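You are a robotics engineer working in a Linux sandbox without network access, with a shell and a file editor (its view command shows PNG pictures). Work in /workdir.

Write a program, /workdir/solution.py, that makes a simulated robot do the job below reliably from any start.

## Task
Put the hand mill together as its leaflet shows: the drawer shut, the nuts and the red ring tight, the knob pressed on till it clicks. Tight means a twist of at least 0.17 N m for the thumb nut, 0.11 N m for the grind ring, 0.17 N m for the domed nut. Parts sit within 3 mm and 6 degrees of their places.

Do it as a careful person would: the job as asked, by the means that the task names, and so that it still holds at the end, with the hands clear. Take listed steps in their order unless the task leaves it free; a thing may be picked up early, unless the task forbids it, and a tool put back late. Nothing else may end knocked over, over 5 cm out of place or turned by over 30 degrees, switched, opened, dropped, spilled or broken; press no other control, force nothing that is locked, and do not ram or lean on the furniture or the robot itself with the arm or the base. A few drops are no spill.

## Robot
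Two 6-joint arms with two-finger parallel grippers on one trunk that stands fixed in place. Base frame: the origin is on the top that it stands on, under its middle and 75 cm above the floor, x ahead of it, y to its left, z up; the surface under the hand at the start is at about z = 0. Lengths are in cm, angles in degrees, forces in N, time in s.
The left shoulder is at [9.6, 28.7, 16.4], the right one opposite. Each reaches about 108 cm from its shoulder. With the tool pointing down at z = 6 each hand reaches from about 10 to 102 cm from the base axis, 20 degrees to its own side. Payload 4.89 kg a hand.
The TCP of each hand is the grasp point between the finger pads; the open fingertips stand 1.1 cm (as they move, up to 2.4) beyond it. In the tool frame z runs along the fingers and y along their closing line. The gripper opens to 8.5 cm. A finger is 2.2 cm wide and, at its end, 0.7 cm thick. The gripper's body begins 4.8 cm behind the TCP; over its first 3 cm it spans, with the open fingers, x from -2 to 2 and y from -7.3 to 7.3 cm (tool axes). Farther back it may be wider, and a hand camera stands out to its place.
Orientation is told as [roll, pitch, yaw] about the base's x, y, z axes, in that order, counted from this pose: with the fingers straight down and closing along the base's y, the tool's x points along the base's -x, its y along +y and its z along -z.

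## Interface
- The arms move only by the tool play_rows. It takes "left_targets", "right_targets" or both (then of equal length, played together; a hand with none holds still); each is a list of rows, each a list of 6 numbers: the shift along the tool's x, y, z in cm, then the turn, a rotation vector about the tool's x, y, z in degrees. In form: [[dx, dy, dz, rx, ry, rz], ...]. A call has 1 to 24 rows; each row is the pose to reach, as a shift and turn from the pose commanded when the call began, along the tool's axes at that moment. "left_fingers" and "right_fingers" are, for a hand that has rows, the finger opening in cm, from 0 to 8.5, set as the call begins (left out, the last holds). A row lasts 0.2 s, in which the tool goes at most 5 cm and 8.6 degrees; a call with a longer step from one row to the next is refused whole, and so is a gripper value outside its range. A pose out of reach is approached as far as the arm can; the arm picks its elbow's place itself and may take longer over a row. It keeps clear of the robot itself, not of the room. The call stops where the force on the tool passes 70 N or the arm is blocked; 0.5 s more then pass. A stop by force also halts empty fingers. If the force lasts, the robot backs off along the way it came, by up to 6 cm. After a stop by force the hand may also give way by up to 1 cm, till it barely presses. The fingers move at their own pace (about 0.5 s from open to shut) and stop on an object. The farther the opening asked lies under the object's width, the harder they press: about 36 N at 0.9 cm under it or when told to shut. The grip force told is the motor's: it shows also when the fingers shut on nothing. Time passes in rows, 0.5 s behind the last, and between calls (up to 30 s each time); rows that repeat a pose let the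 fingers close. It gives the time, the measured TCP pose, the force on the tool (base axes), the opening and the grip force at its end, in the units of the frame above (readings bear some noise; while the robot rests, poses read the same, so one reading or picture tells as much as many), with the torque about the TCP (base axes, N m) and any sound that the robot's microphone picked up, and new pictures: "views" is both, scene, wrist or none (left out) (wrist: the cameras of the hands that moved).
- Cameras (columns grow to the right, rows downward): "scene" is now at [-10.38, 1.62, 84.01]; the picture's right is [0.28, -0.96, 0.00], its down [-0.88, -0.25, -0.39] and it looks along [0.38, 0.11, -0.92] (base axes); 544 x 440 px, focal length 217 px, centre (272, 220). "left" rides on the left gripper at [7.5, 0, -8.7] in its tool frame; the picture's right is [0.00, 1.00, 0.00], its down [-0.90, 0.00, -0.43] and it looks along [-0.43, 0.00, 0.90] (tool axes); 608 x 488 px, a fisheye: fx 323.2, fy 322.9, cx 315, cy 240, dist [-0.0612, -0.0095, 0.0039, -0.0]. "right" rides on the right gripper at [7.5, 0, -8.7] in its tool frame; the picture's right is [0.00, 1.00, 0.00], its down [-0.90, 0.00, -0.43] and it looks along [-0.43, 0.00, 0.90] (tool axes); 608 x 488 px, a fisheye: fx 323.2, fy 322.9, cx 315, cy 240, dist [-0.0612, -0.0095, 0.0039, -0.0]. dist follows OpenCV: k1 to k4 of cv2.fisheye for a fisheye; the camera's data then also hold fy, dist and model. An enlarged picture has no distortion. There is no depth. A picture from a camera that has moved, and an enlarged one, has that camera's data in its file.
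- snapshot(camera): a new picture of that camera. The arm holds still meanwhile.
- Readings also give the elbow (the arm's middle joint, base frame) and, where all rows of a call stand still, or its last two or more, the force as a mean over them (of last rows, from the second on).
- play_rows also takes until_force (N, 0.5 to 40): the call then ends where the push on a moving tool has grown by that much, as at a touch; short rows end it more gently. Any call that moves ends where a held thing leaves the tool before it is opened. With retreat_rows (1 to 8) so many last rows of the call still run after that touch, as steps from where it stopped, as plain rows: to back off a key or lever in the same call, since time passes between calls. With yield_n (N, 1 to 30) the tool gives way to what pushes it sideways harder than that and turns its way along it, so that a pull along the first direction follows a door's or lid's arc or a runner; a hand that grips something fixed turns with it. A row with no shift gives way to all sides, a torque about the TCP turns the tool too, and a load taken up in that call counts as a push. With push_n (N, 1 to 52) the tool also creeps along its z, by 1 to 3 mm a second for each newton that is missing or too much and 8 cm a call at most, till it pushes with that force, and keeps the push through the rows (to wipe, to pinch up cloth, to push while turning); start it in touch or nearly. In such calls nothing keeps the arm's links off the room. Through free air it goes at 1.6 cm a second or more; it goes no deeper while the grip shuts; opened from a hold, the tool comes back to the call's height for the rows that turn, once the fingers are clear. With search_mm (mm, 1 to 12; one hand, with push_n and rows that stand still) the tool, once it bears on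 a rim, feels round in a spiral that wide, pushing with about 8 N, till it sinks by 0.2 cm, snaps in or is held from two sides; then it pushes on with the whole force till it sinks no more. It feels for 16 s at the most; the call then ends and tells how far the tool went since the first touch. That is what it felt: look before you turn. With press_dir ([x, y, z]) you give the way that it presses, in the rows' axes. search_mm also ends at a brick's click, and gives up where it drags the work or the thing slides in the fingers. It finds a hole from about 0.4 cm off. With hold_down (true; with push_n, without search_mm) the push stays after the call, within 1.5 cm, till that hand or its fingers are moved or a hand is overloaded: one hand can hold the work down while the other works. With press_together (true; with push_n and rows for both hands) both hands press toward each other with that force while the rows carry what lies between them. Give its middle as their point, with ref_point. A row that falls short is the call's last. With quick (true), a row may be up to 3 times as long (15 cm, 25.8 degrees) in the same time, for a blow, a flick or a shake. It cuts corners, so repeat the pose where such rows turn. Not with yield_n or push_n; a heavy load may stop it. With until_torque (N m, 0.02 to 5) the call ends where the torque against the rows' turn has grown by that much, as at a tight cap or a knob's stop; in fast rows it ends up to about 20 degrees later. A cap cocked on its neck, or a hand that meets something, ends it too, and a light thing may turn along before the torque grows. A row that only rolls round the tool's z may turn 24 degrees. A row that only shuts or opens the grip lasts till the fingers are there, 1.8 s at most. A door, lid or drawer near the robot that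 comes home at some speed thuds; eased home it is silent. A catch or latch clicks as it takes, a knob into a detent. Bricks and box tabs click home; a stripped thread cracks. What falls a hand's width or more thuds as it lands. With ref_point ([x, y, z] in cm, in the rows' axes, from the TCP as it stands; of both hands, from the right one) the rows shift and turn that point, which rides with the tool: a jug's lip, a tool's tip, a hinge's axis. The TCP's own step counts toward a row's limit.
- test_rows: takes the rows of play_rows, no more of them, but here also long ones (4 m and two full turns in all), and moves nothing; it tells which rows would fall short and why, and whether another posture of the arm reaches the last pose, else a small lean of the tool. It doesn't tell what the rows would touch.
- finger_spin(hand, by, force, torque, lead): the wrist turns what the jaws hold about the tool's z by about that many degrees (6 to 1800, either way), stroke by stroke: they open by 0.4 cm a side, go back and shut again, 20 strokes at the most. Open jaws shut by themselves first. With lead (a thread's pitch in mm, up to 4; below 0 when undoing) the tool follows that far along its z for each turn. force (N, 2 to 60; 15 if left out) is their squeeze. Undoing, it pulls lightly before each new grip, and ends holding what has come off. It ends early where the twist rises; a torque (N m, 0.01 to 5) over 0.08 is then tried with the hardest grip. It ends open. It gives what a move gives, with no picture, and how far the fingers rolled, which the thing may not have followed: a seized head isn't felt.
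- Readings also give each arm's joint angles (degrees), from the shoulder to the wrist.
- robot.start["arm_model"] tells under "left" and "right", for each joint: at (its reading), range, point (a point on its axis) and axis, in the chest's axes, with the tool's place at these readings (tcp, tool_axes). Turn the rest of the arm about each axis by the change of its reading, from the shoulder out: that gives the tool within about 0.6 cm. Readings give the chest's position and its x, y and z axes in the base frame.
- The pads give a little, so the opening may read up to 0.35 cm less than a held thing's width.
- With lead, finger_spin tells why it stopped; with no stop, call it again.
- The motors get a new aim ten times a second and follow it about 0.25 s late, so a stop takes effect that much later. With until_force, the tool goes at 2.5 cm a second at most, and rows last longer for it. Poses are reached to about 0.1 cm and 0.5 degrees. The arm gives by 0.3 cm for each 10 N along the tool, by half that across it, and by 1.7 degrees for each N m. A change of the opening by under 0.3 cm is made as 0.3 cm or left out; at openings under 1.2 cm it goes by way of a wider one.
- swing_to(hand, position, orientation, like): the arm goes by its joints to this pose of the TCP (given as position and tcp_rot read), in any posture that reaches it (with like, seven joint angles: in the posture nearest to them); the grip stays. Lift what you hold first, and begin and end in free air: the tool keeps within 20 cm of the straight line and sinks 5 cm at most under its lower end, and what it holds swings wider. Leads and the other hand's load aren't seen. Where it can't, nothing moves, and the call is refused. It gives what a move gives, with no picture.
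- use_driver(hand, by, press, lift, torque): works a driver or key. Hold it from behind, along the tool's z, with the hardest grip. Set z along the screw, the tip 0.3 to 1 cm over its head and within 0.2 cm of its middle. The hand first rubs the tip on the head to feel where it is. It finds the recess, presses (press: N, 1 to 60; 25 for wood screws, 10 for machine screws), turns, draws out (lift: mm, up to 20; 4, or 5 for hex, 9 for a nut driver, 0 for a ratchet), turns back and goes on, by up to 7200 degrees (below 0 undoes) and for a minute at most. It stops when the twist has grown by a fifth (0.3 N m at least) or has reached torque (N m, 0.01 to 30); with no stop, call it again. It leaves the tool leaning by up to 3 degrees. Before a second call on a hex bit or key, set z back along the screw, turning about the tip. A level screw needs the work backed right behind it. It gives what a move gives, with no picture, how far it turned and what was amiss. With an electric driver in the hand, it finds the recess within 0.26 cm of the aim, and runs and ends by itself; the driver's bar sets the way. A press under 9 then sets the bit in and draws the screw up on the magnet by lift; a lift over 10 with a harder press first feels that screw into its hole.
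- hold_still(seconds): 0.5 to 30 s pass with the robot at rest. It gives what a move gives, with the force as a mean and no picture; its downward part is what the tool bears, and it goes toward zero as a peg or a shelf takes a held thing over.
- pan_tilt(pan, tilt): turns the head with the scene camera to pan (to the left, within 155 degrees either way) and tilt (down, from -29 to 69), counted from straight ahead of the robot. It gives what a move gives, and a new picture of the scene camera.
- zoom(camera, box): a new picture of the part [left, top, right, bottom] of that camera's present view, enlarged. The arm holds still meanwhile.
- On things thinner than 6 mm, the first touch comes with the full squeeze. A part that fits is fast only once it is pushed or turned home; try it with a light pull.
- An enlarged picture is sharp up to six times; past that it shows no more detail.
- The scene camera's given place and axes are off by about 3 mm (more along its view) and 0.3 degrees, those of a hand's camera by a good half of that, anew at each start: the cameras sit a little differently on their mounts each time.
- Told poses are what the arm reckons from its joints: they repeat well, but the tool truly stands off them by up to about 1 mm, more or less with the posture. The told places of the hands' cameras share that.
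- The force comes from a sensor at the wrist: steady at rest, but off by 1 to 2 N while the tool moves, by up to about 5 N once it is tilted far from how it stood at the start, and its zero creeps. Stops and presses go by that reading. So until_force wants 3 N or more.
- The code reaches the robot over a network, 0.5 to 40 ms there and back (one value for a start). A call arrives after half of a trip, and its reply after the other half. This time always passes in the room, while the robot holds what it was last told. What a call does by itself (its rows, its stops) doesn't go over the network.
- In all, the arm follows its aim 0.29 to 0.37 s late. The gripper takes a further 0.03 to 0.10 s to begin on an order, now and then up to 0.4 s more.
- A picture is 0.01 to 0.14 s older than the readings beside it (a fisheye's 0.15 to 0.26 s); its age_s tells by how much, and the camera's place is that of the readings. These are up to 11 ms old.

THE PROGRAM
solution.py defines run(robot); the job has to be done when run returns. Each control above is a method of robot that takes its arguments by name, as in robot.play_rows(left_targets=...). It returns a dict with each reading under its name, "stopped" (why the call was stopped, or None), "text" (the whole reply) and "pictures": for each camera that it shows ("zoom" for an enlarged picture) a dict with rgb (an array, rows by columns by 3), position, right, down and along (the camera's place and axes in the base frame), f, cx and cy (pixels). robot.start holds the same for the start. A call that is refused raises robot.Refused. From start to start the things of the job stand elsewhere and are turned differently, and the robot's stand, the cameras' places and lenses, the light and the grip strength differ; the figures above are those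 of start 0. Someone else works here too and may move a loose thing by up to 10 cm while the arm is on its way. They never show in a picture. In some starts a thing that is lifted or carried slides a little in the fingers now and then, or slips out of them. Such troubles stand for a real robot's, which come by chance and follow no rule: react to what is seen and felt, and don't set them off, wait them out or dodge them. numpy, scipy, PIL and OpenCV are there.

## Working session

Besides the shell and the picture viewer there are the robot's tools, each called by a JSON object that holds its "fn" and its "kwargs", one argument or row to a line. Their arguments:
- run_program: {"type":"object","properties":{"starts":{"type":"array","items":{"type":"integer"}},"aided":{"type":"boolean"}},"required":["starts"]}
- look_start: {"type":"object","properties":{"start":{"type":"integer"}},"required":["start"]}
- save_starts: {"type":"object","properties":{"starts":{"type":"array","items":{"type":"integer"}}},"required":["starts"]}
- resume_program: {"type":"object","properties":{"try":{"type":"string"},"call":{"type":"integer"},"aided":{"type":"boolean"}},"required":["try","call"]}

Start 0 reads:
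time_s: 0.0
left_position: [58.44, 42.28, 30.48]
left_tcp_rot: [0.0, 0.0, 0.1]
left_ft_force: [0.0, 0.0, 0.0]
left_ft_torque: [0.0, 0.0, 0.0]
left_opening: 8.51
left_grasp_force: 0.1
left_joint angles: [-15.1, 2.3, 0.0, 93.8, 96.1, 90.0, -15.0]
left_elbow: [7.8, 41.79, 58.9]
right_position: [65.36, -28.14, 30.51]
right_tcp_rot: [0.1, -0.1, 0.0]
right_ft_force: [0.0, 0.0, 0.0]
right_ft_torque: [0.0, 0.0, 0.0]
right_opening: 8.51
right_grasp_force: 0.2
right_joint angles: [0.4, 14.0, 0.0, 80.3, 94.4, 89.9, 0.4]
right_elbow: [16.31, -41.21, 57.62]
chest position: [0.02, 0.01, 16.4]
chest axes: [[1.0, 0.0, 0.0], [0.0, 1.0, 0.0], [0.0, 0.0, 1.0]]
head pan, tilt: [16.1, 66.8]
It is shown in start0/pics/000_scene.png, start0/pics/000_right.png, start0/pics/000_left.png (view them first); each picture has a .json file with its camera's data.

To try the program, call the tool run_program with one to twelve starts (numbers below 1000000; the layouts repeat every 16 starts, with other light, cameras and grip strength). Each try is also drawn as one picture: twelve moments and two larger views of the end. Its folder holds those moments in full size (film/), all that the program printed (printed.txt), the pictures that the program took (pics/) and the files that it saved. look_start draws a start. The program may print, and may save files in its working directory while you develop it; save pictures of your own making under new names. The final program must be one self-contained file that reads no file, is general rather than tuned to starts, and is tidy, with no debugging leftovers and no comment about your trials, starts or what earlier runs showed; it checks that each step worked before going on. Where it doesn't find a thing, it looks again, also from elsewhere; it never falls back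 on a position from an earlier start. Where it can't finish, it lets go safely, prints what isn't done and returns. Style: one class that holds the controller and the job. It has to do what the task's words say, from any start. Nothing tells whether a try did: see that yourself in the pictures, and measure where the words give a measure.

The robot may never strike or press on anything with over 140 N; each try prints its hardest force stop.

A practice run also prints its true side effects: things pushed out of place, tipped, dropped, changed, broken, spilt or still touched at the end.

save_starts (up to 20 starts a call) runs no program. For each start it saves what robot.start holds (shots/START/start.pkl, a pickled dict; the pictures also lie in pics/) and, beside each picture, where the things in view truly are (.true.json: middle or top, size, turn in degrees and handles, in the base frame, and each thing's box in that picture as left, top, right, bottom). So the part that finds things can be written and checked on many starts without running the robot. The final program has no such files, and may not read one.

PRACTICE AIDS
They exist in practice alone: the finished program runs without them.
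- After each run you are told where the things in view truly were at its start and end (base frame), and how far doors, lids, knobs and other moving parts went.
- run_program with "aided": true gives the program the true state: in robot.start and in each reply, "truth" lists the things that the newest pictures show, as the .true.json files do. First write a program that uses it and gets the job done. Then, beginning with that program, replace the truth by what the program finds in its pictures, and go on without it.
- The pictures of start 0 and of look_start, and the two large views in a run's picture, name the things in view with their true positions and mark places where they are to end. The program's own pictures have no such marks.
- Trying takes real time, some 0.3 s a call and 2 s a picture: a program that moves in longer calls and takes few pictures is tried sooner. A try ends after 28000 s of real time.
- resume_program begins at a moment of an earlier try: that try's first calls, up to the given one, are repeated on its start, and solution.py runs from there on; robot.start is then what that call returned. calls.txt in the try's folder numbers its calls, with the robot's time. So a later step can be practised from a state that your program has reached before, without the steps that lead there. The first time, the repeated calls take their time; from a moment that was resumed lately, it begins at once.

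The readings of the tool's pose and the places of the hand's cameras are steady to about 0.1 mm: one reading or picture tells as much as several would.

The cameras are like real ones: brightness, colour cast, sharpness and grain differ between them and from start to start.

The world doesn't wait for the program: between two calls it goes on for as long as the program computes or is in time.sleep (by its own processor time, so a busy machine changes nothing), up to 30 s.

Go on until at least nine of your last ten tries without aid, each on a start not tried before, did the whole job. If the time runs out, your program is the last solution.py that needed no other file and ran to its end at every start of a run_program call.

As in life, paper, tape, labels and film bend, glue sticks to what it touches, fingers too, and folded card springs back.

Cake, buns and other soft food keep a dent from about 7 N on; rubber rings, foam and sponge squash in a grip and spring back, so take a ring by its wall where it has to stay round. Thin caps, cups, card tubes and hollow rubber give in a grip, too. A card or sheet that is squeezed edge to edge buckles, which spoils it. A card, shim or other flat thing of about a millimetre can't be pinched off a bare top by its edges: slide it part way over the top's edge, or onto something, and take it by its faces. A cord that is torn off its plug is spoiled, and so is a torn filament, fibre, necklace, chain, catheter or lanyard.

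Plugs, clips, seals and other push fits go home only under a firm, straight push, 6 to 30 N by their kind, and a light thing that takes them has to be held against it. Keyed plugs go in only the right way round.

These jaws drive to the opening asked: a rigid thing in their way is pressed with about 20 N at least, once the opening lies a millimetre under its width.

```bash
cd /workdir; ls -laR . | head -50; nproc; free -g; python3 -c "import numpy, scipy, cv2, PIL, sys; print(sys.version, numpy.__version__, scipy.__version__, cv2.__version__, PIL.__version__)"; for f in start0/pics/*.json; do echo $f; cat $f; echo; done
```

```text
.:
total 16
drwxr-xr-x  4 agent agent 4096 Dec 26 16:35 .
drwxr-xr-x 22 root  root  4096 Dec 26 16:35 ..
drwxr-xr-x  2 agent agent 4096 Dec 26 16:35 pics
drwxr-xr-x  3 agent agent 4096 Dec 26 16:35 start0

./pics:
total 8
drwxr-xr-x 2 agent agent 4096 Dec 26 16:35 .
drwxr-xr-x 4 agent agent 4096 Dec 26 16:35 ..

./start0:
total 12
drwxr-xr-x 3 agent agent 4096 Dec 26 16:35 .
drwxr-xr-x 4 agent agent 4096 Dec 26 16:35 ..
drwxr-xr-x 2 agent agent 4096 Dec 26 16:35 pics

./start0/pics:
total 1192
drwxr-xr-x 2 agent agent   4096 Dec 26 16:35 .
drwxr-xr-x 3 agent agent   4096 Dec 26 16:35 ..
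-rw-r--r-- 1 agent agent    264 Jan  1  1970 000_left.json
-rw-r--r-- 1 agent agent 463812 Jan  1  1970 000_left.png
-rw-r--r-- 1 agent agent    268 Jan  1  1970 000_right.json
-rw-r--r-- 1 agent agent 385407 Jan  1  1970 000_right.png
-rw-r--r-- 1 agent agent    193 Jan  1  1970 000_scene.json
-rw-r--r-- 1 agent agent 341162 Jan  1  1970 000_scene.png
2
               total        used        free      shared  buff/cache   available
Mem:               3           0           3           0           0           3
Swap:              0           0           0
3.13.15 (main, Aug  5 2026, 12:25:43) [GCC 15.3.0] 2.3.5 1.16.1 4.12.0 12.3.0
start0/pics/000_left.json
{"position": [50.9, 42.28, 39.19], "right": [-0.002, 1.0, -0.0001], "down": [0.903, 0.0019, 0.4296], "along": [0.4296, 0.0008, -0.903], "f": 323.2, "cx": 315.0, "cy": 240.0, "fy": 322.9, "dist": [-0.0612, -0.0095, 0.0039, -0.0], "model": "fisheye", "age_s": 0.219}
start0/pics/000_right.json
{"position": [57.89, -28.18, 39.21], "right": [-0.0022, 1.0, 0.0003], "down": [0.9021, 0.0018, 0.4317], "along": [0.4317, 0.0012, -0.9021], "f": 323.2, "cx": 315.0, "cy": 240.0, "fy": 322.9, "dist": [-0.0612, -0.0095, 0.0039, -0.0], "model": "fisheye", "age_s": 0.173}
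start0/pics/000_scene.json
{"position": [-10.38, 1.62, 84.01], "right": [0.2771, -0.9608, 0.0], "down": [-0.883, -0.2547, -0.3943], "along": [0.3788, 0.1093, -0.919], "f": 216.9, "cx": 272.0, "cy": 220.0, "age_s": 0.015}
```

View /workdir/start0/pics/000_scene.png

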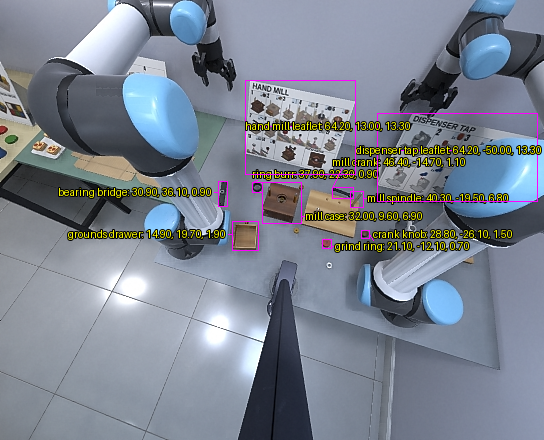

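View /workdir/start0/pics/000_right.png

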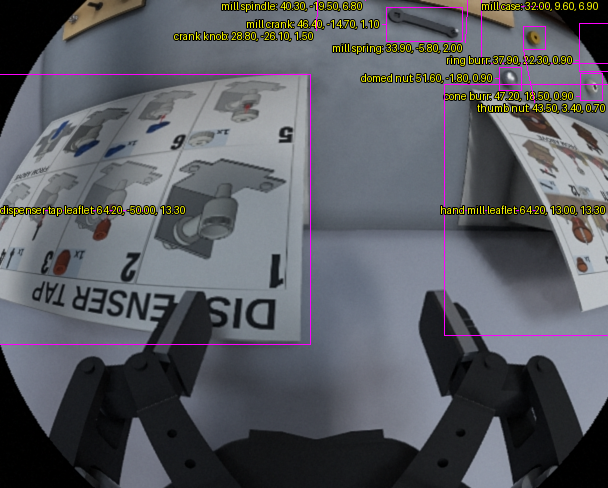

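View /workdir/start0/pics/000_left.png

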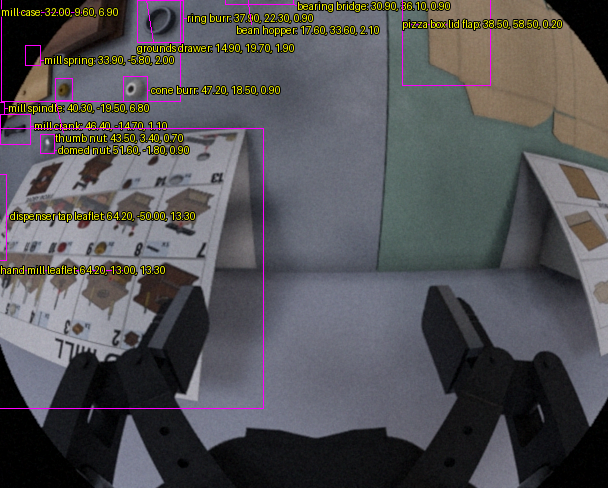

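{"fn": "save_starts", "kwargs": {
  "starts": [0,1,2,3,4,5,6,7,8,9,10,11,12,13,14,15]
}}

```text
shots/0: start.pkl, pics/000_scene.true.json, pics/000_right.true.json, pics/000_left.true.json
shots/1: start.pkl, pics/000_scene.true.json, pics/000_right.true.json, pics/000_left.true.json
shots/2: start.pkl, pics/000_scene.true.json, pics/000_right.true.json, pics/000_left.true.json
shots/3: start.pkl, pics/000_scene.true.json, pics/000_right.true.json, pics/000_left.true.json
shots/4: start.pkl, pics/000_scene.true.json, pics/000_right.true.json, pics/000_left.true.json
shots/5: start.pkl, pics/000_scene.true.json, pics/000_right.true.json, pics/000_left.true.json
shots/6: start.pkl, pics/000_scene.true.json, pics/000_right.true.json, pics/000_left.true.json
shots/7: start.pkl, pics/000_scene.true.json, pics/000_right.true.json, pics/000_left.true.json
shots/8: start.pkl, pics/000_scene.true.json, pics/000_right.true.json, pics/000_left.true.json
shots/9: start.pkl, pics/000_scene.true.json, pics/000_right.true.json, pics/000_left.true.json
shots/10: start.pkl, pics/000_scene.true.json, pics/000_right.true.json, pics/000_left.true.json
shots/11: start.pkl, pics/000_scene.true.json, pics/000_right.true.json, pics/000_left.true.json
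shots/12: start.pkl, pics/000_scene.true.json, pics/000_right.true.json, pics/000_left.true.json
shots/13: start.pkl, pics/000_scene.true.json, pics/000_right.true.json, pics/000_left.true.json
shots/14: start.pkl, pics/000_scene.true.json, pics/000_right.true.json, pics/000_left.true.json
shots/15: start.pkl, pics/000_scene.true.json, pics/000_right.true.json, pics/000_left.true.json
```

```bash
cd /workdir; ls -R shots | head -40; cat shots/0/pics/*scene*.true.json; python3 -c "
import pickle
d=pickle.load(open('shots/0/start.pkl','rb'))
for k,v in d.items():
    if k!='pictures': print(k, ':', v)
print(d['pictures'].keys())
"
```

```text
shots:
0
1
10
11
12
13
14
15
2
3
4
5
6
7
8
9

shots/0:
pics
start.pkl

shots/0/pics:
000_left.json
000_left.png
000_left.true.json
000_right.json
000_right.png
000_right.true.json
000_scene.json
000_scene.png
000_scene.true.json

shots/1:
pics
start.pkl

shots/1/pics:
000_left.json
000_left.png
{"time_s": 0.0, "things": [{"name": "mill case", "centre": [32.0, 9.6, 6.9], "size": [12.8, 12.8, 13.7], "yaw": -90.0, "tilt": 0, "foot_top_z": [0.0, 13.7], "box": [262, 182, 301, 223]}, {"name": "grounds drawer", "centre": [14.9, 19.7, 1.9], "size": [9.0, 11.6, 3.8], "yaw": 104.0, "tilt": 0, "foot_top_z": [0.0, 3.8], "box": [232, 221, 258, 250]}, {"name": "mill spindle", "centre": [40.3, -19.5, 6.8], "size": [1.6, 1.6, 12.8], "yaw": -90.0, "tilt": 0, "foot_top_z": [0.4, 13.2], "box": [350, 191, 363, 207]}, {"name": "cone burr", "centre": [47.2, 18.5, 0.9], "size": [2.8, 2.8, 1.8], "yaw": -140.0, "tilt": 0, "foot_top_z": [0.0, 1.8]}, {"name": "ring burr", "centre": [37.9, 22.3, 0.9], "size": [4.2, 4.2, 1.8], "yaw": 6.0, "tilt": 0, "foot_top_z": [0.0, 1.8], "box": [252, 182, 262, 192]}, {"name": "bean hopper", "centre": [17.6, 33.6, 2.1], "size":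 [7.8, 7.8, 4.2], "yaw": 178.0, "tilt": 0, "foot_top_z": [0.0, 4.2]}, {"name": "bearing bridge", "centre": [30.9, 36.1, 0.9], "size": [12.6, 2.4, 1.8], "yaw": 14.0, "tilt": 0, "foot_top_z": [0.0, 1.8], "box": [218, 181, 227, 206]}, {"name": "mill spring", "centre": [33.9, -5.8, 2.0], "size": [1.5, 1.5, 1.2], "yaw": 103.0, "tilt": 0, "foot_top_z": [1.4, 2.6]}, {"name": "mill crank", "centre": [46.4, -14.7, 1.1], "size": [9.3, 2.0, 2.2], "yaw": 82.0, "tilt": 0, "foot_top_z": [0.0, 2.2], "box": [332, 187, 353, 198]}, {"name": "thumb nut", "centre": [43.5, 3.4, 0.7], "size": [2.2, 2.2, 1.4], "yaw": 156.0, "tilt": 0, "foot_top_z": [0.0, 1.4]}, {"name": "grind ring", "centre": [21.1, -12.1, 0.7], "size": [3.4, 3.4, 1.4], "yaw": -67.0, "tilt": 0, "foot_top_z": [0.0, 1.4], "box": [322, 239, 331, 248]}, {"name": "domed nut", "centre": [51.6, -1.8, 0.9], "size": [2.4, 2.4, 1.7], "yaw": 15.0, "tilt": 0, "foot_top_z": [0.0, 1.7]}, {"name": "crank knob", "centre": [28.8, -26.1, 1.5], "size": [2.8, 2.8, 3.0], "yaw": 108.0, "tilt": 0, "foot_top_z": [0.0, 3.0], "box": [361, 230, 369, 238]}, {"name": "dispenser tap leaflet", "centre": [64.2, -50.0, 13.3], "size": [42.0, 19.3, 26.5], "yaw": -90.0, "tilt": 0, "foot_top_z": [0.0, 26.5], "box": [377, 113, 537, 201]}, {"name": "hand mill leaflet", "centre": [64.2, 13.0, 13.3], "size": [42.0, 19.3, 26.5], "yaw": -90.0, "tilt": 0, "foot_top_z": [0.0, 26.5], "box": [245, 80, 355, 174]}, {"name": "pizza box lid flap", "centre": [38.5, 58.5, 0.2], "handles": [[38.5, 57.1, 0.2]], "moves": "turns", "axis": [-1.0, 0.0, 0.0], "pivot": [38.5, 60.6, 0.2], "now": 0.0, "shut_open": [90.0, 0.0]}]}stopped : None
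text : time_s: 0.0
left_position: [58.44, 42.28, 30.48]
left_tcp_rot: [0.0, 0.0, 0.1]
left_ft_force: [0.0, 0.0, 0.0]
left_ft_torque: [0.0, 0.0, 0.0]
left_opening: 8.51
left_grasp_force: 0.1
left_joint angles: [-15.1, 2.3, 0.0, 93.8, 96.1, 90.0, -15.0]
left_elbow: [7.8, 41.79, 58.9]
right_position: [65.36, -28.14, 30.51]
right_tcp_rot: [0.1, -0.1, 0.0]
right_ft_force: [0.0, 0.0, 0.0]
right_ft_torque: [0.0, 0.0, 0.0]
right_opening: 8.51
right_grasp_force: 0.2
right_joint angles: [0.4, 14.0, 0.0, 80.3, 94.4, 89.9, 0.4]
right_elbow: [16.31, -41.21, 57.62]
chest position: [0.02, 0.01, 16.4]
chest axes: [[1.0, 0.0, 0.0], [0.0, 1.0, 0.0], [0.0, 0.0, 1.0]]
head pan, tilt: [16.1, 66.8]
time_s : 0.0
left_position : [58.44, 42.28, 30.48]
left_tcp_rot : [0.0, 0.0, 0.1]
left_ft_force : [0.0, 0.0, 0.0]
left_ft_torque : [0.0, 0.0, 0.0]
left_opening : 8.51
left_grasp_force : 0.1
left_joint angles : [-15.1, 2.3, 0.0, 93.8, 96.1, 90.0, -15.0]
left_elbow : [7.8, 41.79, 58.9]
right_position : [65.36, -28.14, 30.51]
right_tcp_rot : [0.1, -0.1, 0.0]
right_ft_force : [0.0, 0.0, 0.0]
right_ft_torque : [0.0, 0.0, 0.0]
right_opening : 8.51
right_grasp_force : 0.2
right_joint angles : [0.4, 14.0, 0.0, 80.3, 94.4, 89.9, 0.4]
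right_elbow : [16.31, -41.21, 57.62]
chest position : [0.02, 0.01, 16.4]
chest axes : [[1.0, 0.0, 0.0], [0.0, 1.0, 0.0], [0.0, 0.0, 1.0]]
head pan, tilt : [16.1, 66.8]
arm_model : {'left': {'at': [-15.11, 2.31, 0.0, 93.83, 96.13, 90.03, -15.05], 'range': [[-170.0, 170.0], [-95.0, 112.0], [0.0, 0.0], [2.0, 164.0], [-66.0, 273.0], [-170.0, 170.0], [-175.0, 175.0]], 'point': [[6.0, 42.0, 0.0], [9.6, 28.68, 0.0], [9.6, 28.68, 0.0], [7.84, 41.77, 42.47], [45.46, 51.93, 38.28], [48.77, 39.67, 38.28], [58.43, 42.28, 28.28]], 'axis': [[0.0, 0.0, -1.0], [-0.2606, 0.9654, 0.0], [0.0, 0.0, 0.0], [-0.2606, 0.9654, 0.0], [0.2606, -0.9654, 0.0], [0.9654, 0.2606, -0.0001], [0.0002, -0.0004, 1.0]], 'slides': [False, False, False, False, False, False, False], 'tcp': [58.42, 42.28, 14.07], 'tool_axes': [[-1.0, -0.001, 0.0002], [-0.001, 1.0, 0.0004], [-0.0002, 0.0004, -1.0]]}, 'right': {'at': [0.41, 14.05, 0.0, 80.26, 94.42, 89.93, 0.36], 'range': [[-170.0, 170.0], [-95.0, 112.0], [0.0, 0.0], [2.0, 164.0], [-66.0, 273.0], [-170.0, 170.0], [-175.0, 175.0]], 'point': [[6.0, -42.0, 0.0], [5.9, -28.2, 0.0], [5.9, -28.2, 0.0], [16.31, -41.23, 41.23], [55.4, -40.95, 38.29], [55.31, -28.25, 38.29], [65.33, -28.17, 28.31]], 'axis': [[0.0, 0.0, 1.0], [-0.0071, 1.0, 0.0], [0.0, 0.0, 0.0], [-0.0071, 1.0, 0.0], [0.0071, -1.0, 0.0], [-1.0, -0.0071, -0.0019], [0.0019, 0.0012, -1.0]], 'slides': [False, False, False, False, False, False, False], 'tcp': [65.36, -28.15, 14.1], 'tool_axes': [[-1.0, -0.0008, -0.0019], [-0.0008, 1.0, 0.0012], [0.0019, 0.0012, -1.0]]}}
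dict_keys(['scene', 'right', 'left'])
```

```bash
cd /workdir; cat > solution.py <<'EOF'
import numpy as np, cv2
def save(name, rgb):
    cv2.imwrite(name, np.ascontiguousarray(rgb[:, :, ::-1]))
def run(robot):
    r = robot.zoom(camera="scene", box=[240, 75, 360, 175])
    print(r["text"]); print(r.keys()); print({k: v for k, v in r["pictures"]["zoom"].items() if k != 'rgb'}, r["pictures"]["zoom"]["rgb"].shape)
    r = robot.zoom(camera="scene", box=[240, 75, 305, 128])
    r = robot.zoom(camera="scene", box=[295, 80, 360, 133])
    r = robot.zoom(camera="scene", box=[240, 120, 305, 173])
    r = robot.zoom(camera="scene", box=[295, 120, 360, 173])
    r = robot.zoom(camera="scene", box=[205, 160, 305, 260])
    r = robot.zoom(camera="scene", box=[290, 170, 390, 275])
    r = robot.pan_tilt(pan=0, tilt=60)
    print(r["text"])
EOF
python3 - <<'EOF'
import json,glob
for s in range(16):
    t={}
    for c in ['scene','left','right']:
        for th in json.load(open(f'shots/{s}/pics/000_{c}.true.json'))['things']:
            t[th['name']]=th
    print('---',s)
    for n,th in t.items():
        print('  ',n,th['centre'],th.get('size'),th.get('yaw'),th.get('tilt'),th.get('foot_top_z'))
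    if s>3: break
EOF
```

```text
--- 0
   mill case [32.0, 9.6, 6.9] [12.8, 12.8, 13.7] -90.0 0 [0.0, 13.7]
   grounds drawer [14.9, 19.7, 1.9] [9.0, 11.6, 3.8] 104.0 0 [0.0, 3.8]
   mill spindle [40.3, -19.5, 6.8] [1.6, 1.6, 12.8] -90.0 0 [0.4, 13.2]
   cone burr [47.2, 18.5, 0.9] [2.8, 2.8, 1.8] -140.0 0 [0.0, 1.8]
   ring burr [37.9, 22.3, 0.9] [4.2, 4.2, 1.8] 6.0 0 [0.0, 1.8]
   bean hopper [17.6, 33.6, 2.1] [7.8, 7.8, 4.2] 178.0 0 [0.0, 4.2]
   bearing bridge [30.9, 36.1, 0.9] [12.6, 2.4, 1.8] 14.0 0 [0.0, 1.8]
   mill spring [33.9, -5.8, 2.0] [1.5, 1.5, 1.2] 103.0 0 [1.4, 2.6]
   mill crank [46.4, -14.7, 1.1] [9.3, 2.0, 2.2] 82.0 0 [0.0, 2.2]
   thumb nut [43.5, 3.4, 0.7] [2.2, 2.2, 1.4] 156.0 0 [0.0, 1.4]
   grind ring [21.1, -12.1, 0.7] [3.4, 3.4, 1.4] -67.0 0 [0.0, 1.4]
   domed nut [51.6, -1.8, 0.9] [2.4, 2.4, 1.7] 15.0 0 [0.0, 1.7]
   crank knob [28.8, -26.1, 1.5] [2.8, 2.8, 3.0] 108.0 0 [0.0, 3.0]
   dispenser tap leaflet [64.2, -50.0, 13.3] [42.0, 19.3, 26.5] -90.0 0 [0.0, 26.5]
   hand mill leaflet [64.2, 13.0, 13.3] [42.0, 19.3, 26.5] -90.0 0 [0.0, 26.5]
   pizza box lid flap [38.5, 58.5, 0.2] None None None None
--- 1
   mill case [32.4, 13.8, 6.9] [12.8, 12.8, 13.7] -85.0 0 [0.0, 13.7]
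   grounds drawer [21.6, 30.5, 1.9] [9.0, 11.6, 3.8] 150.0 0 [0.0, 3.8]
   mill spindle [38.4, -15.1, 6.8] [1.6, 1.6, 12.8] -89.0 0 [0.4, 13.2]
   cone burr [51.1, 17.5, 0.9] [2.8, 2.8, 1.8] -118.0 0 [0.0, 1.8]
   ring burr [43.6, 27.3, 0.9] [4.2, 4.2, 1.8] -126.0 0 [0.0, 1.8]
   bean hopper [27.8, 48.3, 2.1] [7.8, 7.8, 4.2] 74.0 0 [0.0, 4.2]
   bearing bridge [50.7, 47.8, 0.9] [12.6, 2.4, 1.8] 161.0 0 [0.0, 1.8]
   mill spring [32.8, -26.7, 0.6] [1.5, 1.5, 1.2] -32.0 0 [0.0, 1.2]
   spring collar [37.1, -28.7, 0.4] [2.2, 2.2, 0.9] -89.0 0 [0.0, 0.9]
   mill crank [48.9, -18.7, 1.1] [9.3, 2.0, 2.2] -111.0 0 [0.0, 2.2]
   thumb nut [27.7, -7.8, 2.1] [2.2, 2.2, 1.4] 16.0 0 [1.4, 2.8]
   grind ring [22.1, -12.6, 0.7] [3.4, 3.4, 1.4] -175.0 0 [0.0, 1.4]
   domed nut [49.6, 6.5, 0.9] [2.4, 2.4, 1.7] 43.0 0 [0.0, 1.7]
   crank knob [41.9, -24.1, 1.5] [2.8, 2.8, 3.0] -176.0 0 [0.0, 3.0]
   hand mill leaflet [64.2, 18.0, 13.3] [42.0, 19.3, 26.5] -90.0 0 [0.0, 26.5]
--- 2
   mill case [26.7, 14.5, 6.9] [12.8, 12.8, 13.7] 97.0 0 [0.0, 13.7]
   grounds drawer [42.7, 14.1, 1.9] [9.0, 11.6, 3.8] 103.0 0 [0.0, 3.8]
   mill spindle [42.8, -14.8, 6.8] [1.6, 1.6, 12.8] -92.0 0 [0.4, 13.2]
   cone burr [40.3, 31.6, 0.9] [2.8, 2.8, 1.8] 156.0 0 [0.0, 1.8]
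   ring burr [39.5, 42.2, 0.9] [4.2, 4.2, 1.8] -154.0 0 [0.0, 1.8]
   bean hopper [22.4, 48.8, 2.1] [7.8, 7.8, 4.2] 51.0 0 [0.0, 4.2]
   bearing bridge [32.0, 33.2, 0.9] [12.6, 2.4, 1.8] -89.0 0 [0.0, 1.8]
   mill spring [21.6, -2.0, 0.6] [1.5, 1.5, 1.2] 30.0 0 [0.0, 1.2]
   spring collar [23.9, -23.0, 0.4] [2.2, 2.2, 0.9] -23.0 0 [0.0, 0.9]
   mill crank [38.1, -24.8, 1.1] [9.3, 2.0, 2.2] 46.0 0 [0.0, 2.2]
   thumb nut [45.4, -21.0, 0.7] [2.2, 2.2, 1.4] 7.0 0 [0.0, 1.4]
   grind ring [21.1, 26.7, 0.7] [3.4, 3.4, 1.4] -76.0 0 [0.0, 1.4]
   domed nut [19.1, 2.4, 0.9] [2.4, 2.4, 1.7] 80.0 0 [0.0, 1.7]
   crank knob [36.8, -3.2, 2.9] [2.8, 2.8, 3.0] 59.0 0 [1.4, 4.4]
   hand mill leaflet [64.8, 18.2, 13.3] [42.0, 19.3, 26.5] -91.0 0 [0.0, 26.5]
--- 3
   mill case [39.4, 17.4, 6.9] [12.8, 12.8, 13.7] 149.0 0 [0.0, 13.7]
   grounds drawer [18.6, 25.0, 1.9] [9.0, 11.6, 3.8] 123.0 0 [0.0, 3.8]
   mill spindle [37.3, -23.8, 6.8] [1.6, 1.6, 12.8] -92.0 0 [0.4, 13.2]
   cone burr [20.7, 7.8, 0.9] [2.8, 2.8, 1.8] 108.0 0 [0.0, 1.8]
   ring burr [36.9, 42.8, 0.9] [4.2, 4.2, 1.8] -115.0 0 [0.0, 1.8]
   bean hopper [27.6, 43.2, 2.1] [7.8, 7.8, 4.2] -159.0 0 [0.0, 4.2]
   bearing bridge [49.2, 40.4, 0.9] [12.6, 2.4, 1.8] 93.0 0 [0.0, 1.8]
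   mill spring [21.5, 15.3, 0.6] [1.5, 1.5, 1.2] 159.0 0 [0.0, 1.2]
   spring collar [21.4, -11.4, 0.4] [2.2, 2.2, 0.9] 167.0 180 [0.0, 0.9]
   mill crank [48.8, -4.8, 1.1] [9.3, 2.0, 2.2] 48.0 0 [0.0, 2.2]
   thumb nut [22.8, -0.9, 0.7] [2.2, 2.2, 1.4] 7.0 0 [0.0, 1.4]
   grind ring [32.2, -10.4, 2.1] [3.4, 3.4, 1.4] -176.0 0 [1.4, 2.8]
   domed nut [39.8, -18.6, 2.3] [2.4, 2.4, 1.7] -167.0 0 [1.4, 3.1]
   crank knob [30.1, 4.6, 1.5] [2.8, 2.8, 3.0] -160.0 0 [0.0, 3.0]
   hand mill leaflet [64.1, 19.9, 13.3] [42.0, 19.3, 26.5] -89.0 0 [0.0, 26.5]
--- 4
   mill case [44.3, 16.2, 6.9] [12.8, 12.8, 13.7] -72.0 0 [0.0, 13.7]
   grounds drawer [23.8, 20.6, 1.9] [9.0, 11.6, 3.8] 132.0 0 [0.0, 3.8]
   mill spindle [40.3, -14.5, 6.8] [1.6, 1.6, 12.8] -90.0 0 [0.4, 13.2]
   cone burr [31.4, 5.8, 0.9] [2.8, 2.8, 1.8] 167.0 0 [0.0, 1.8]
   ring burr [41.1, 29.0, 0.9] [4.2, 4.2, 1.8] 159.0 0 [0.0, 1.8]
   bean hopper [30.5, 34.8, 2.1] [7.8, 7.8, 4.2] 6.0 0 [0.0, 4.2]
   bearing bridge [41.2, 48.6, 0.9] [12.6, 2.4, 1.8] -99.0 0 [0.0, 1.8]
   mill spring [50.1, 3.2, 0.6] [1.5, 1.5, 1.2] -138.0 0 [0.0, 1.2]
   spring collar [22.1, -12.5, 0.4] [2.2, 2.2, 0.9] 97.0 0 [0.0, 0.9]
   mill crank [45.9, -21.8, 1.1] [9.3, 2.0, 2.2] -145.0 0 [0.0, 2.2]
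   thumb nut [46.3, -9.9, 0.7] [2.2, 2.2, 1.4] 38.0 0 [0.0, 1.4]
   grind ring [19.6, -1.5, 0.7] [3.4, 3.4, 1.4] -110.0 0 [0.0, 1.4]
   domed nut [38.5, 0.6, 2.3] [2.4, 2.4, 1.7] -47.0 0 [1.4, 3.1]
   crank knob [23.2, -0.8, 1.3] [2.8, 2.8, 3.0] 160.0 74 [-0.7, 3.3]
   mill parts board [34.8, -6.5, 1.1] [21.5, 17.0, 2.1] -90.0 0 [0.0, 2.1]
```

{"fn": "run_program", "kwargs": {
  "starts": [0],
  "aided": true
}}

```text
start 0: the program ran to its end; ended at 2 s after 8 calls; force stops 0; side effects: none; picture: runs/002_start0/film.png
truly, at the start (base frame, cm): mill case middle [32.0, 9.6, 6.9], turned -90.0 degrees; grounds drawer middle [14.9, 19.7, 1.9], turned 104.0 degrees; mill spindle middle [40.3, -19.5, 6.8], turned -90.0 degrees; cone burr middle [47.2, 18.5, 0.9], turned -140.0 degrees; ring burr middle [37.9, 22.3, 0.9], turned 6.0 degrees; bean hopper middle [17.6, 33.6, 2.1], turned 178.0 degrees; bearing bridge middle [30.9, 36.1, 0.9], turned 14.0 degrees; mill spring middle [33.9, -5.8, 2.0], turned 103.0 degrees; mill crank middle [46.4, -14.7, 1.1], turned 82.0 degrees; thumb nut middle [43.5, 3.4, 0.7], turned 156.0 degrees; grind ring middle [21.1, -12.1, 0.7], turned -67.0 degrees; domed nut middle [51.6, -1.8, 0.9], turned 15.0 degrees; crank knob middle [28.8, -26.1, 1.5], turned 108.0 degrees; dispenser tap leaflet middle [64.2, -50.0, 13.3], turned -90.0 degrees; hand mill leaflet middle [64.2, 13.0, 13.3], turned -90.0 degrees; pizza box lid flap middle [38.5, 58.5, 0.2], turned to 0.0 degrees (shut 90.0, open 0.0)
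truly, at the end (base frame, cm): mill case middle [32.0, 9.6, 6.9], turned -90.0 degrees; grounds drawer middle [14.9, 19.7, 1.9], turned 104.0 degrees; mill spindle middle [40.3, -19.5, 6.8], turned -90.0 degrees; cone burr middle [47.2, 18.5, 0.9], turned -140.0 degrees; ring burr middle [37.9, 22.3, 0.9], turned 6.0 degrees; bean hopper middle [17.6, 33.6, 2.1], turned 178.0 degrees; bearing bridge middle [30.9, 36.1, 0.9], turned 14.0 degrees; mill spring middle [33.9, -5.8, 2.0], turned 103.0 degrees; spring collar middle [12.6, -14.9, 0.4], turned -154.0 degrees; mill crank middle [46.4, -14.7, 1.1], turned 82.0 degrees; thumb nut middle [43.5, 3.4, 0.7], turned 156.0 degrees; thumb nut middle [22.7, 0.6, 0.7], turned 12.0 degrees; grind ring middle [21.1, -12.1, 0.7], turned -67.0 degrees; domed nut middle [51.6, -1.8, 0.9], turned 15.0 degrees; crank knob middle [28.8, -26.1, 1.5], turned 108.0 degrees; dispenser tap leaflet middle [64.2, -50.0, 13.3], turned -90.0 degrees
truly, parts that move: pizza box lid flap turns from 90 (shut) to 0 (open) degrees: 0 at the start, 0 to 0 on the way, 0 at the end
4.40 times; it has an f, cx and cy of its own
dict_keys(['stopped', 'text', '4.40 times; it has an f, cx and cy of its own', 'truth', 'pictures'])
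{'position': array([-10.39,   1.62,  84.01]), 'right': array([ 0.2771, -0.9608,  0.    ]), 'down': array([-0.883 , -0.2547, -0.3943]), 'along': array([ 0.3789,  0.1093, -0.919 ]), 'f': 954.5, 'cx': 148.8, 'cy': 638.0, 'age_s': 0.032} (440, 544, 3)
time_s: 1.6
left_position: [58.44, 42.28, 30.48]
left_tcp_rot: [0.0, 0.0, 0.1]
left_ft_force: [0.2, 0.3, 0.0]
left_ft_torque: [-0.04, 0.02, 0.0]
left_opening: 8.51
left_grasp_force: 0.0
left_joint angles: [-15.1, 2.3, 0.0, 93.8, 96.1, 90.0, -15.0]
left_elbow: [7.8, 41.79, 58.9]
right_position: [65.36, -28.14, 30.51]
right_tcp_rot: [0.1, -0.1, 0.0]
right_ft_force: [0.1, 0.1, 0.0]
right_ft_torque: [-0.01, 0.02, 0.0]
right_opening: 8.51
right_grasp_force: 0.1
right_joint angles: [0.4, 14.0, 0.0, 80.3, 94.4, 89.9, 0.4]
right_elbow: [16.31, -41.21, 57.62]
chest position: [0.02, 0.01, 16.4]
chest axes: [[1.0, 0.0, 0.0], [0.0, 1.0, 0.0], [0.0, 0.0, 1.0]]
head pan, tilt: [0.1, 60.1]
```

```bash
cd /workdir; ls -R runs/002_start0 | head -60; cat runs/002_start0/calls.txt; python3 - <<'EOF'
import cv2,glob,numpy as np
fs=sorted(glob.glob('runs/002_start0/pics/*zoom*.png'))
print(fs)
ims=[cv2.imread(f) for f in fs]
print([i.shape for i in ims])
big=np.vstack([np.hstack(ims[1:3]),np.hstack(ims[3:5])])
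cv2.imwrite('pics/leaf.png',cv2.resize(big,None,fx=1.5,fy=1.5,interpolation=cv2.INTER_CUBIC))
cv2.imwrite('pics/parts.png',cv2.resize(np.hstack(ims[5:7]),None,fx=1.5,fy=1.5,interpolation=cv2.INTER_CUBIC))
EOF
```

```text
runs/002_start0:
calls.txt
film
film.png
pics
printed.txt
solution.py

runs/002_start0/film:
00_0s.png
01_0s.png
02_0s.png
03_2s.png
04_2s.png
05_2s.png
06_2s.png
07_2s.png
08_2s.png
09_2s.png
10_2s.png
11_2s.png

runs/002_start0/pics:
000_left.json
000_left.png
000_right.json
000_right.png
000_scene.json
000_scene.png
001_zoom.json
001_zoom.png
002_zoom.json
002_zoom.png
003_zoom.json
003_zoom.png
004_zoom.json
004_zoom.png
005_zoom.json
005_zoom.png
006_zoom.json
006_zoom.png
007_zoom.json
007_zoom.png
008_scene.json
008_scene.png
1 0.1 s zoom
2 0.1 s zoom
3 0.1 s zoom
4 0.2 s zoom
5 0.2 s zoom
6 0.3 s zoom
7 0.3 s zoom
8 1.6 s pan_tilt
['runs/002_start0/pics/001_zoom.png', 'runs/002_start0/pics/002_zoom.png', 'runs/002_start0/pics/003_zoom.png', 'runs/002_start0/pics/004_zoom.png', 'runs/002_start0/pics/005_zoom.png', 'runs/002_start0/pics/006_zoom.png', 'runs/002_start0/pics/007_zoom.png']
[(440, 544, 3), (440, 544, 3), (440, 544, 3), (440, 544, 3), (440, 544, 3), (440, 544, 3), (440, 544, 3)]
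```

View /workdir/pics/leaf.png

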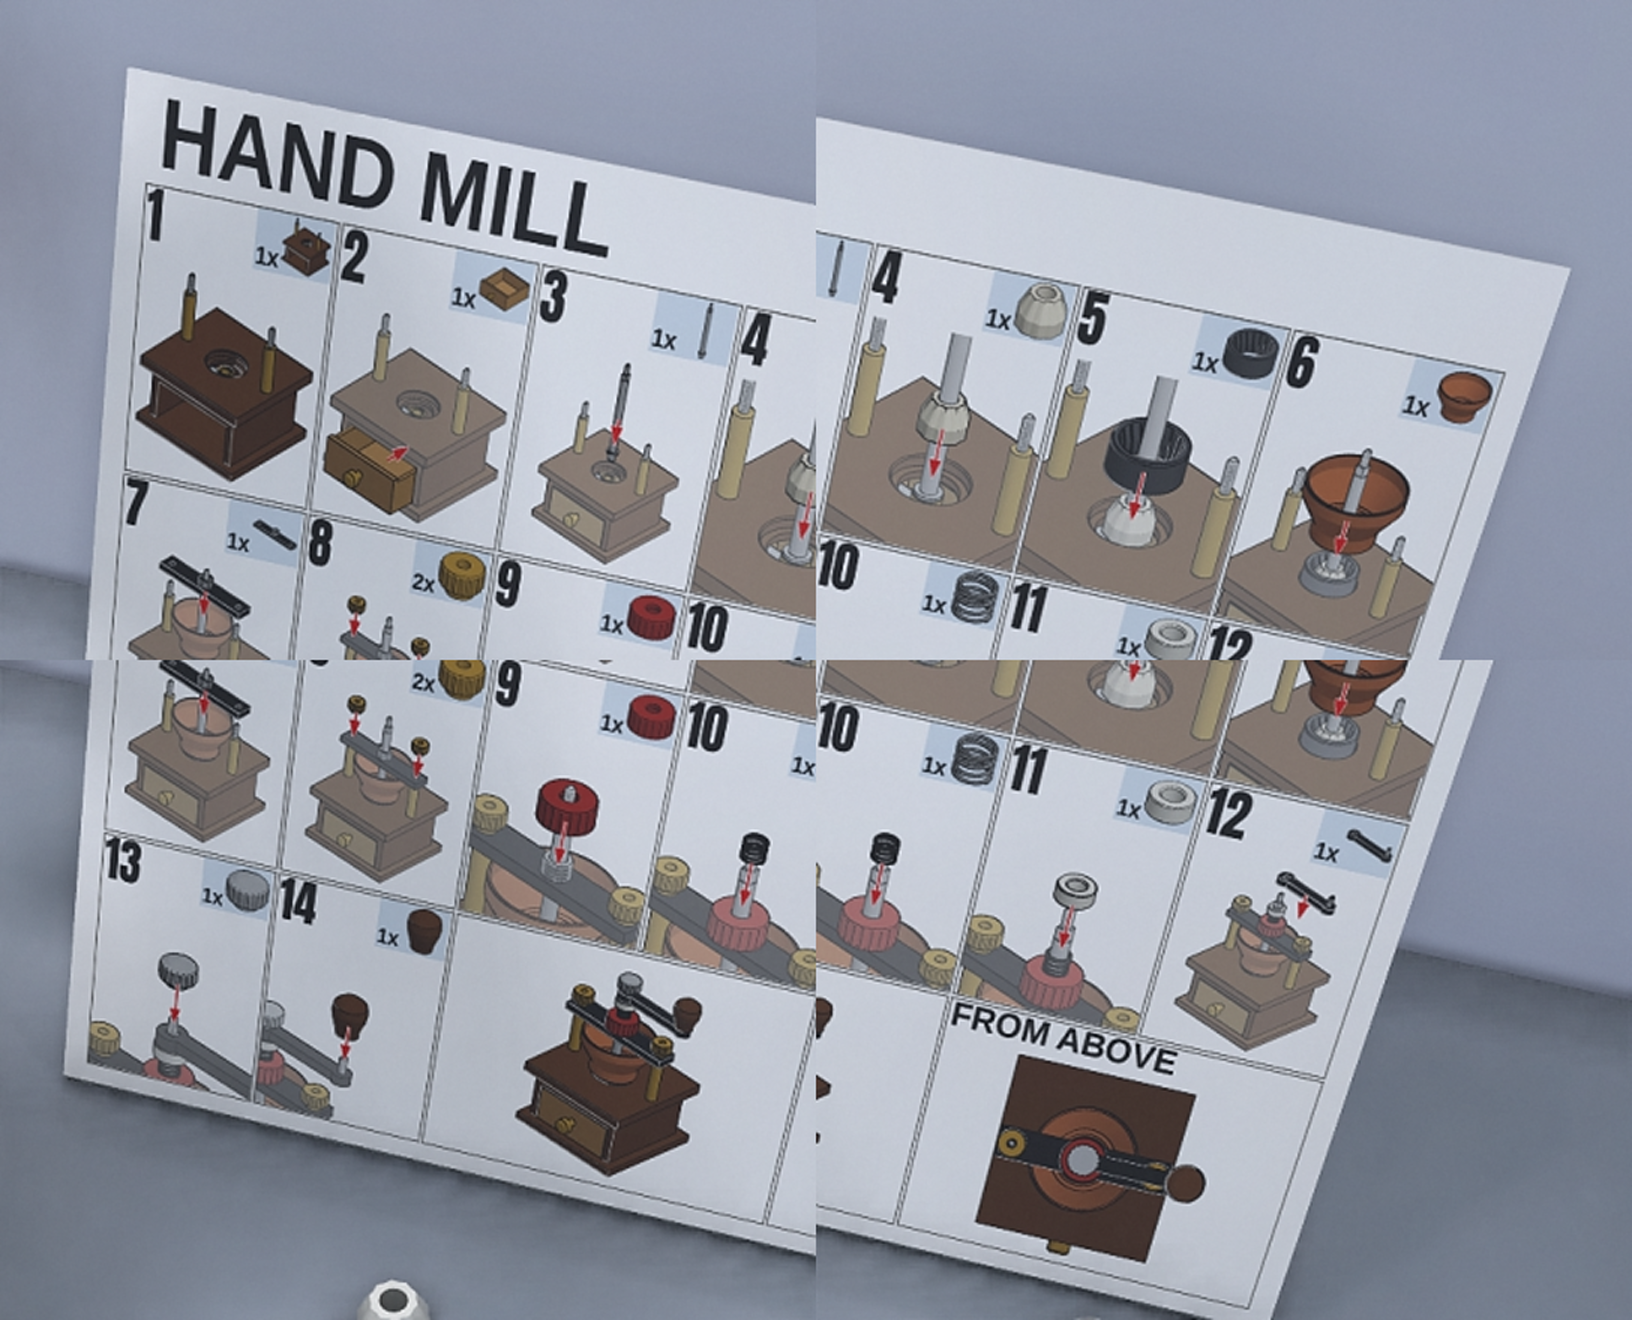

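View /workdir/pics/parts.png

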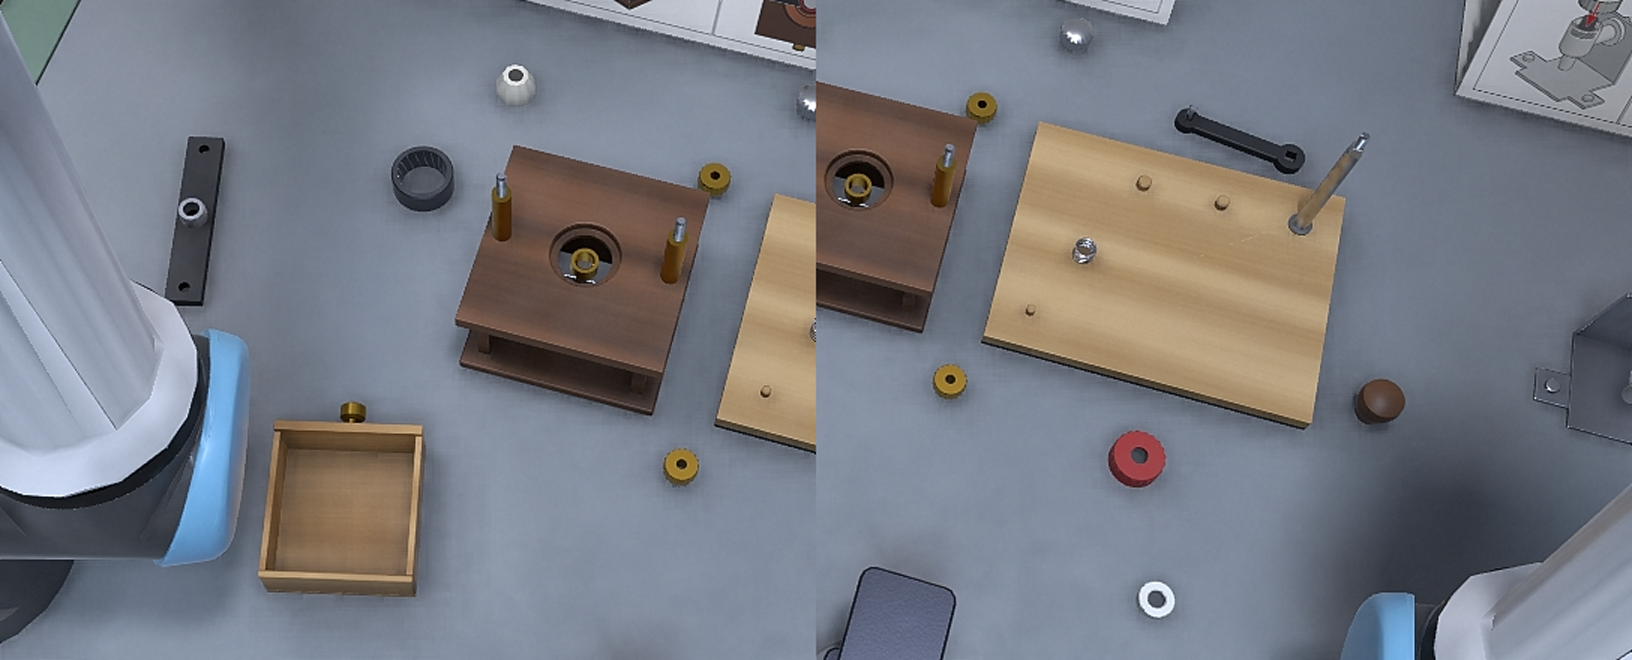

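```bash
cd /workdir; cat > solution.py <<'EOF'
import numpy as np, cv2, json
def run(robot):
    T = {}
    def note(r):
        for t in r.get("truth", []):
            T[(t["name"], tuple(t["centre"]))] = t
    note(robot.start)
    r = robot.pan_tilt(pan=0, tilt=66); note(r)
    for box in ([150,140,280,280],[260,140,390,280]):
        r = robot.zoom(camera="scene", box=box); note(r)
    json.dump(list(T.values()), open("truth.json", "w"))
EOF
```

```text
(no output)
```

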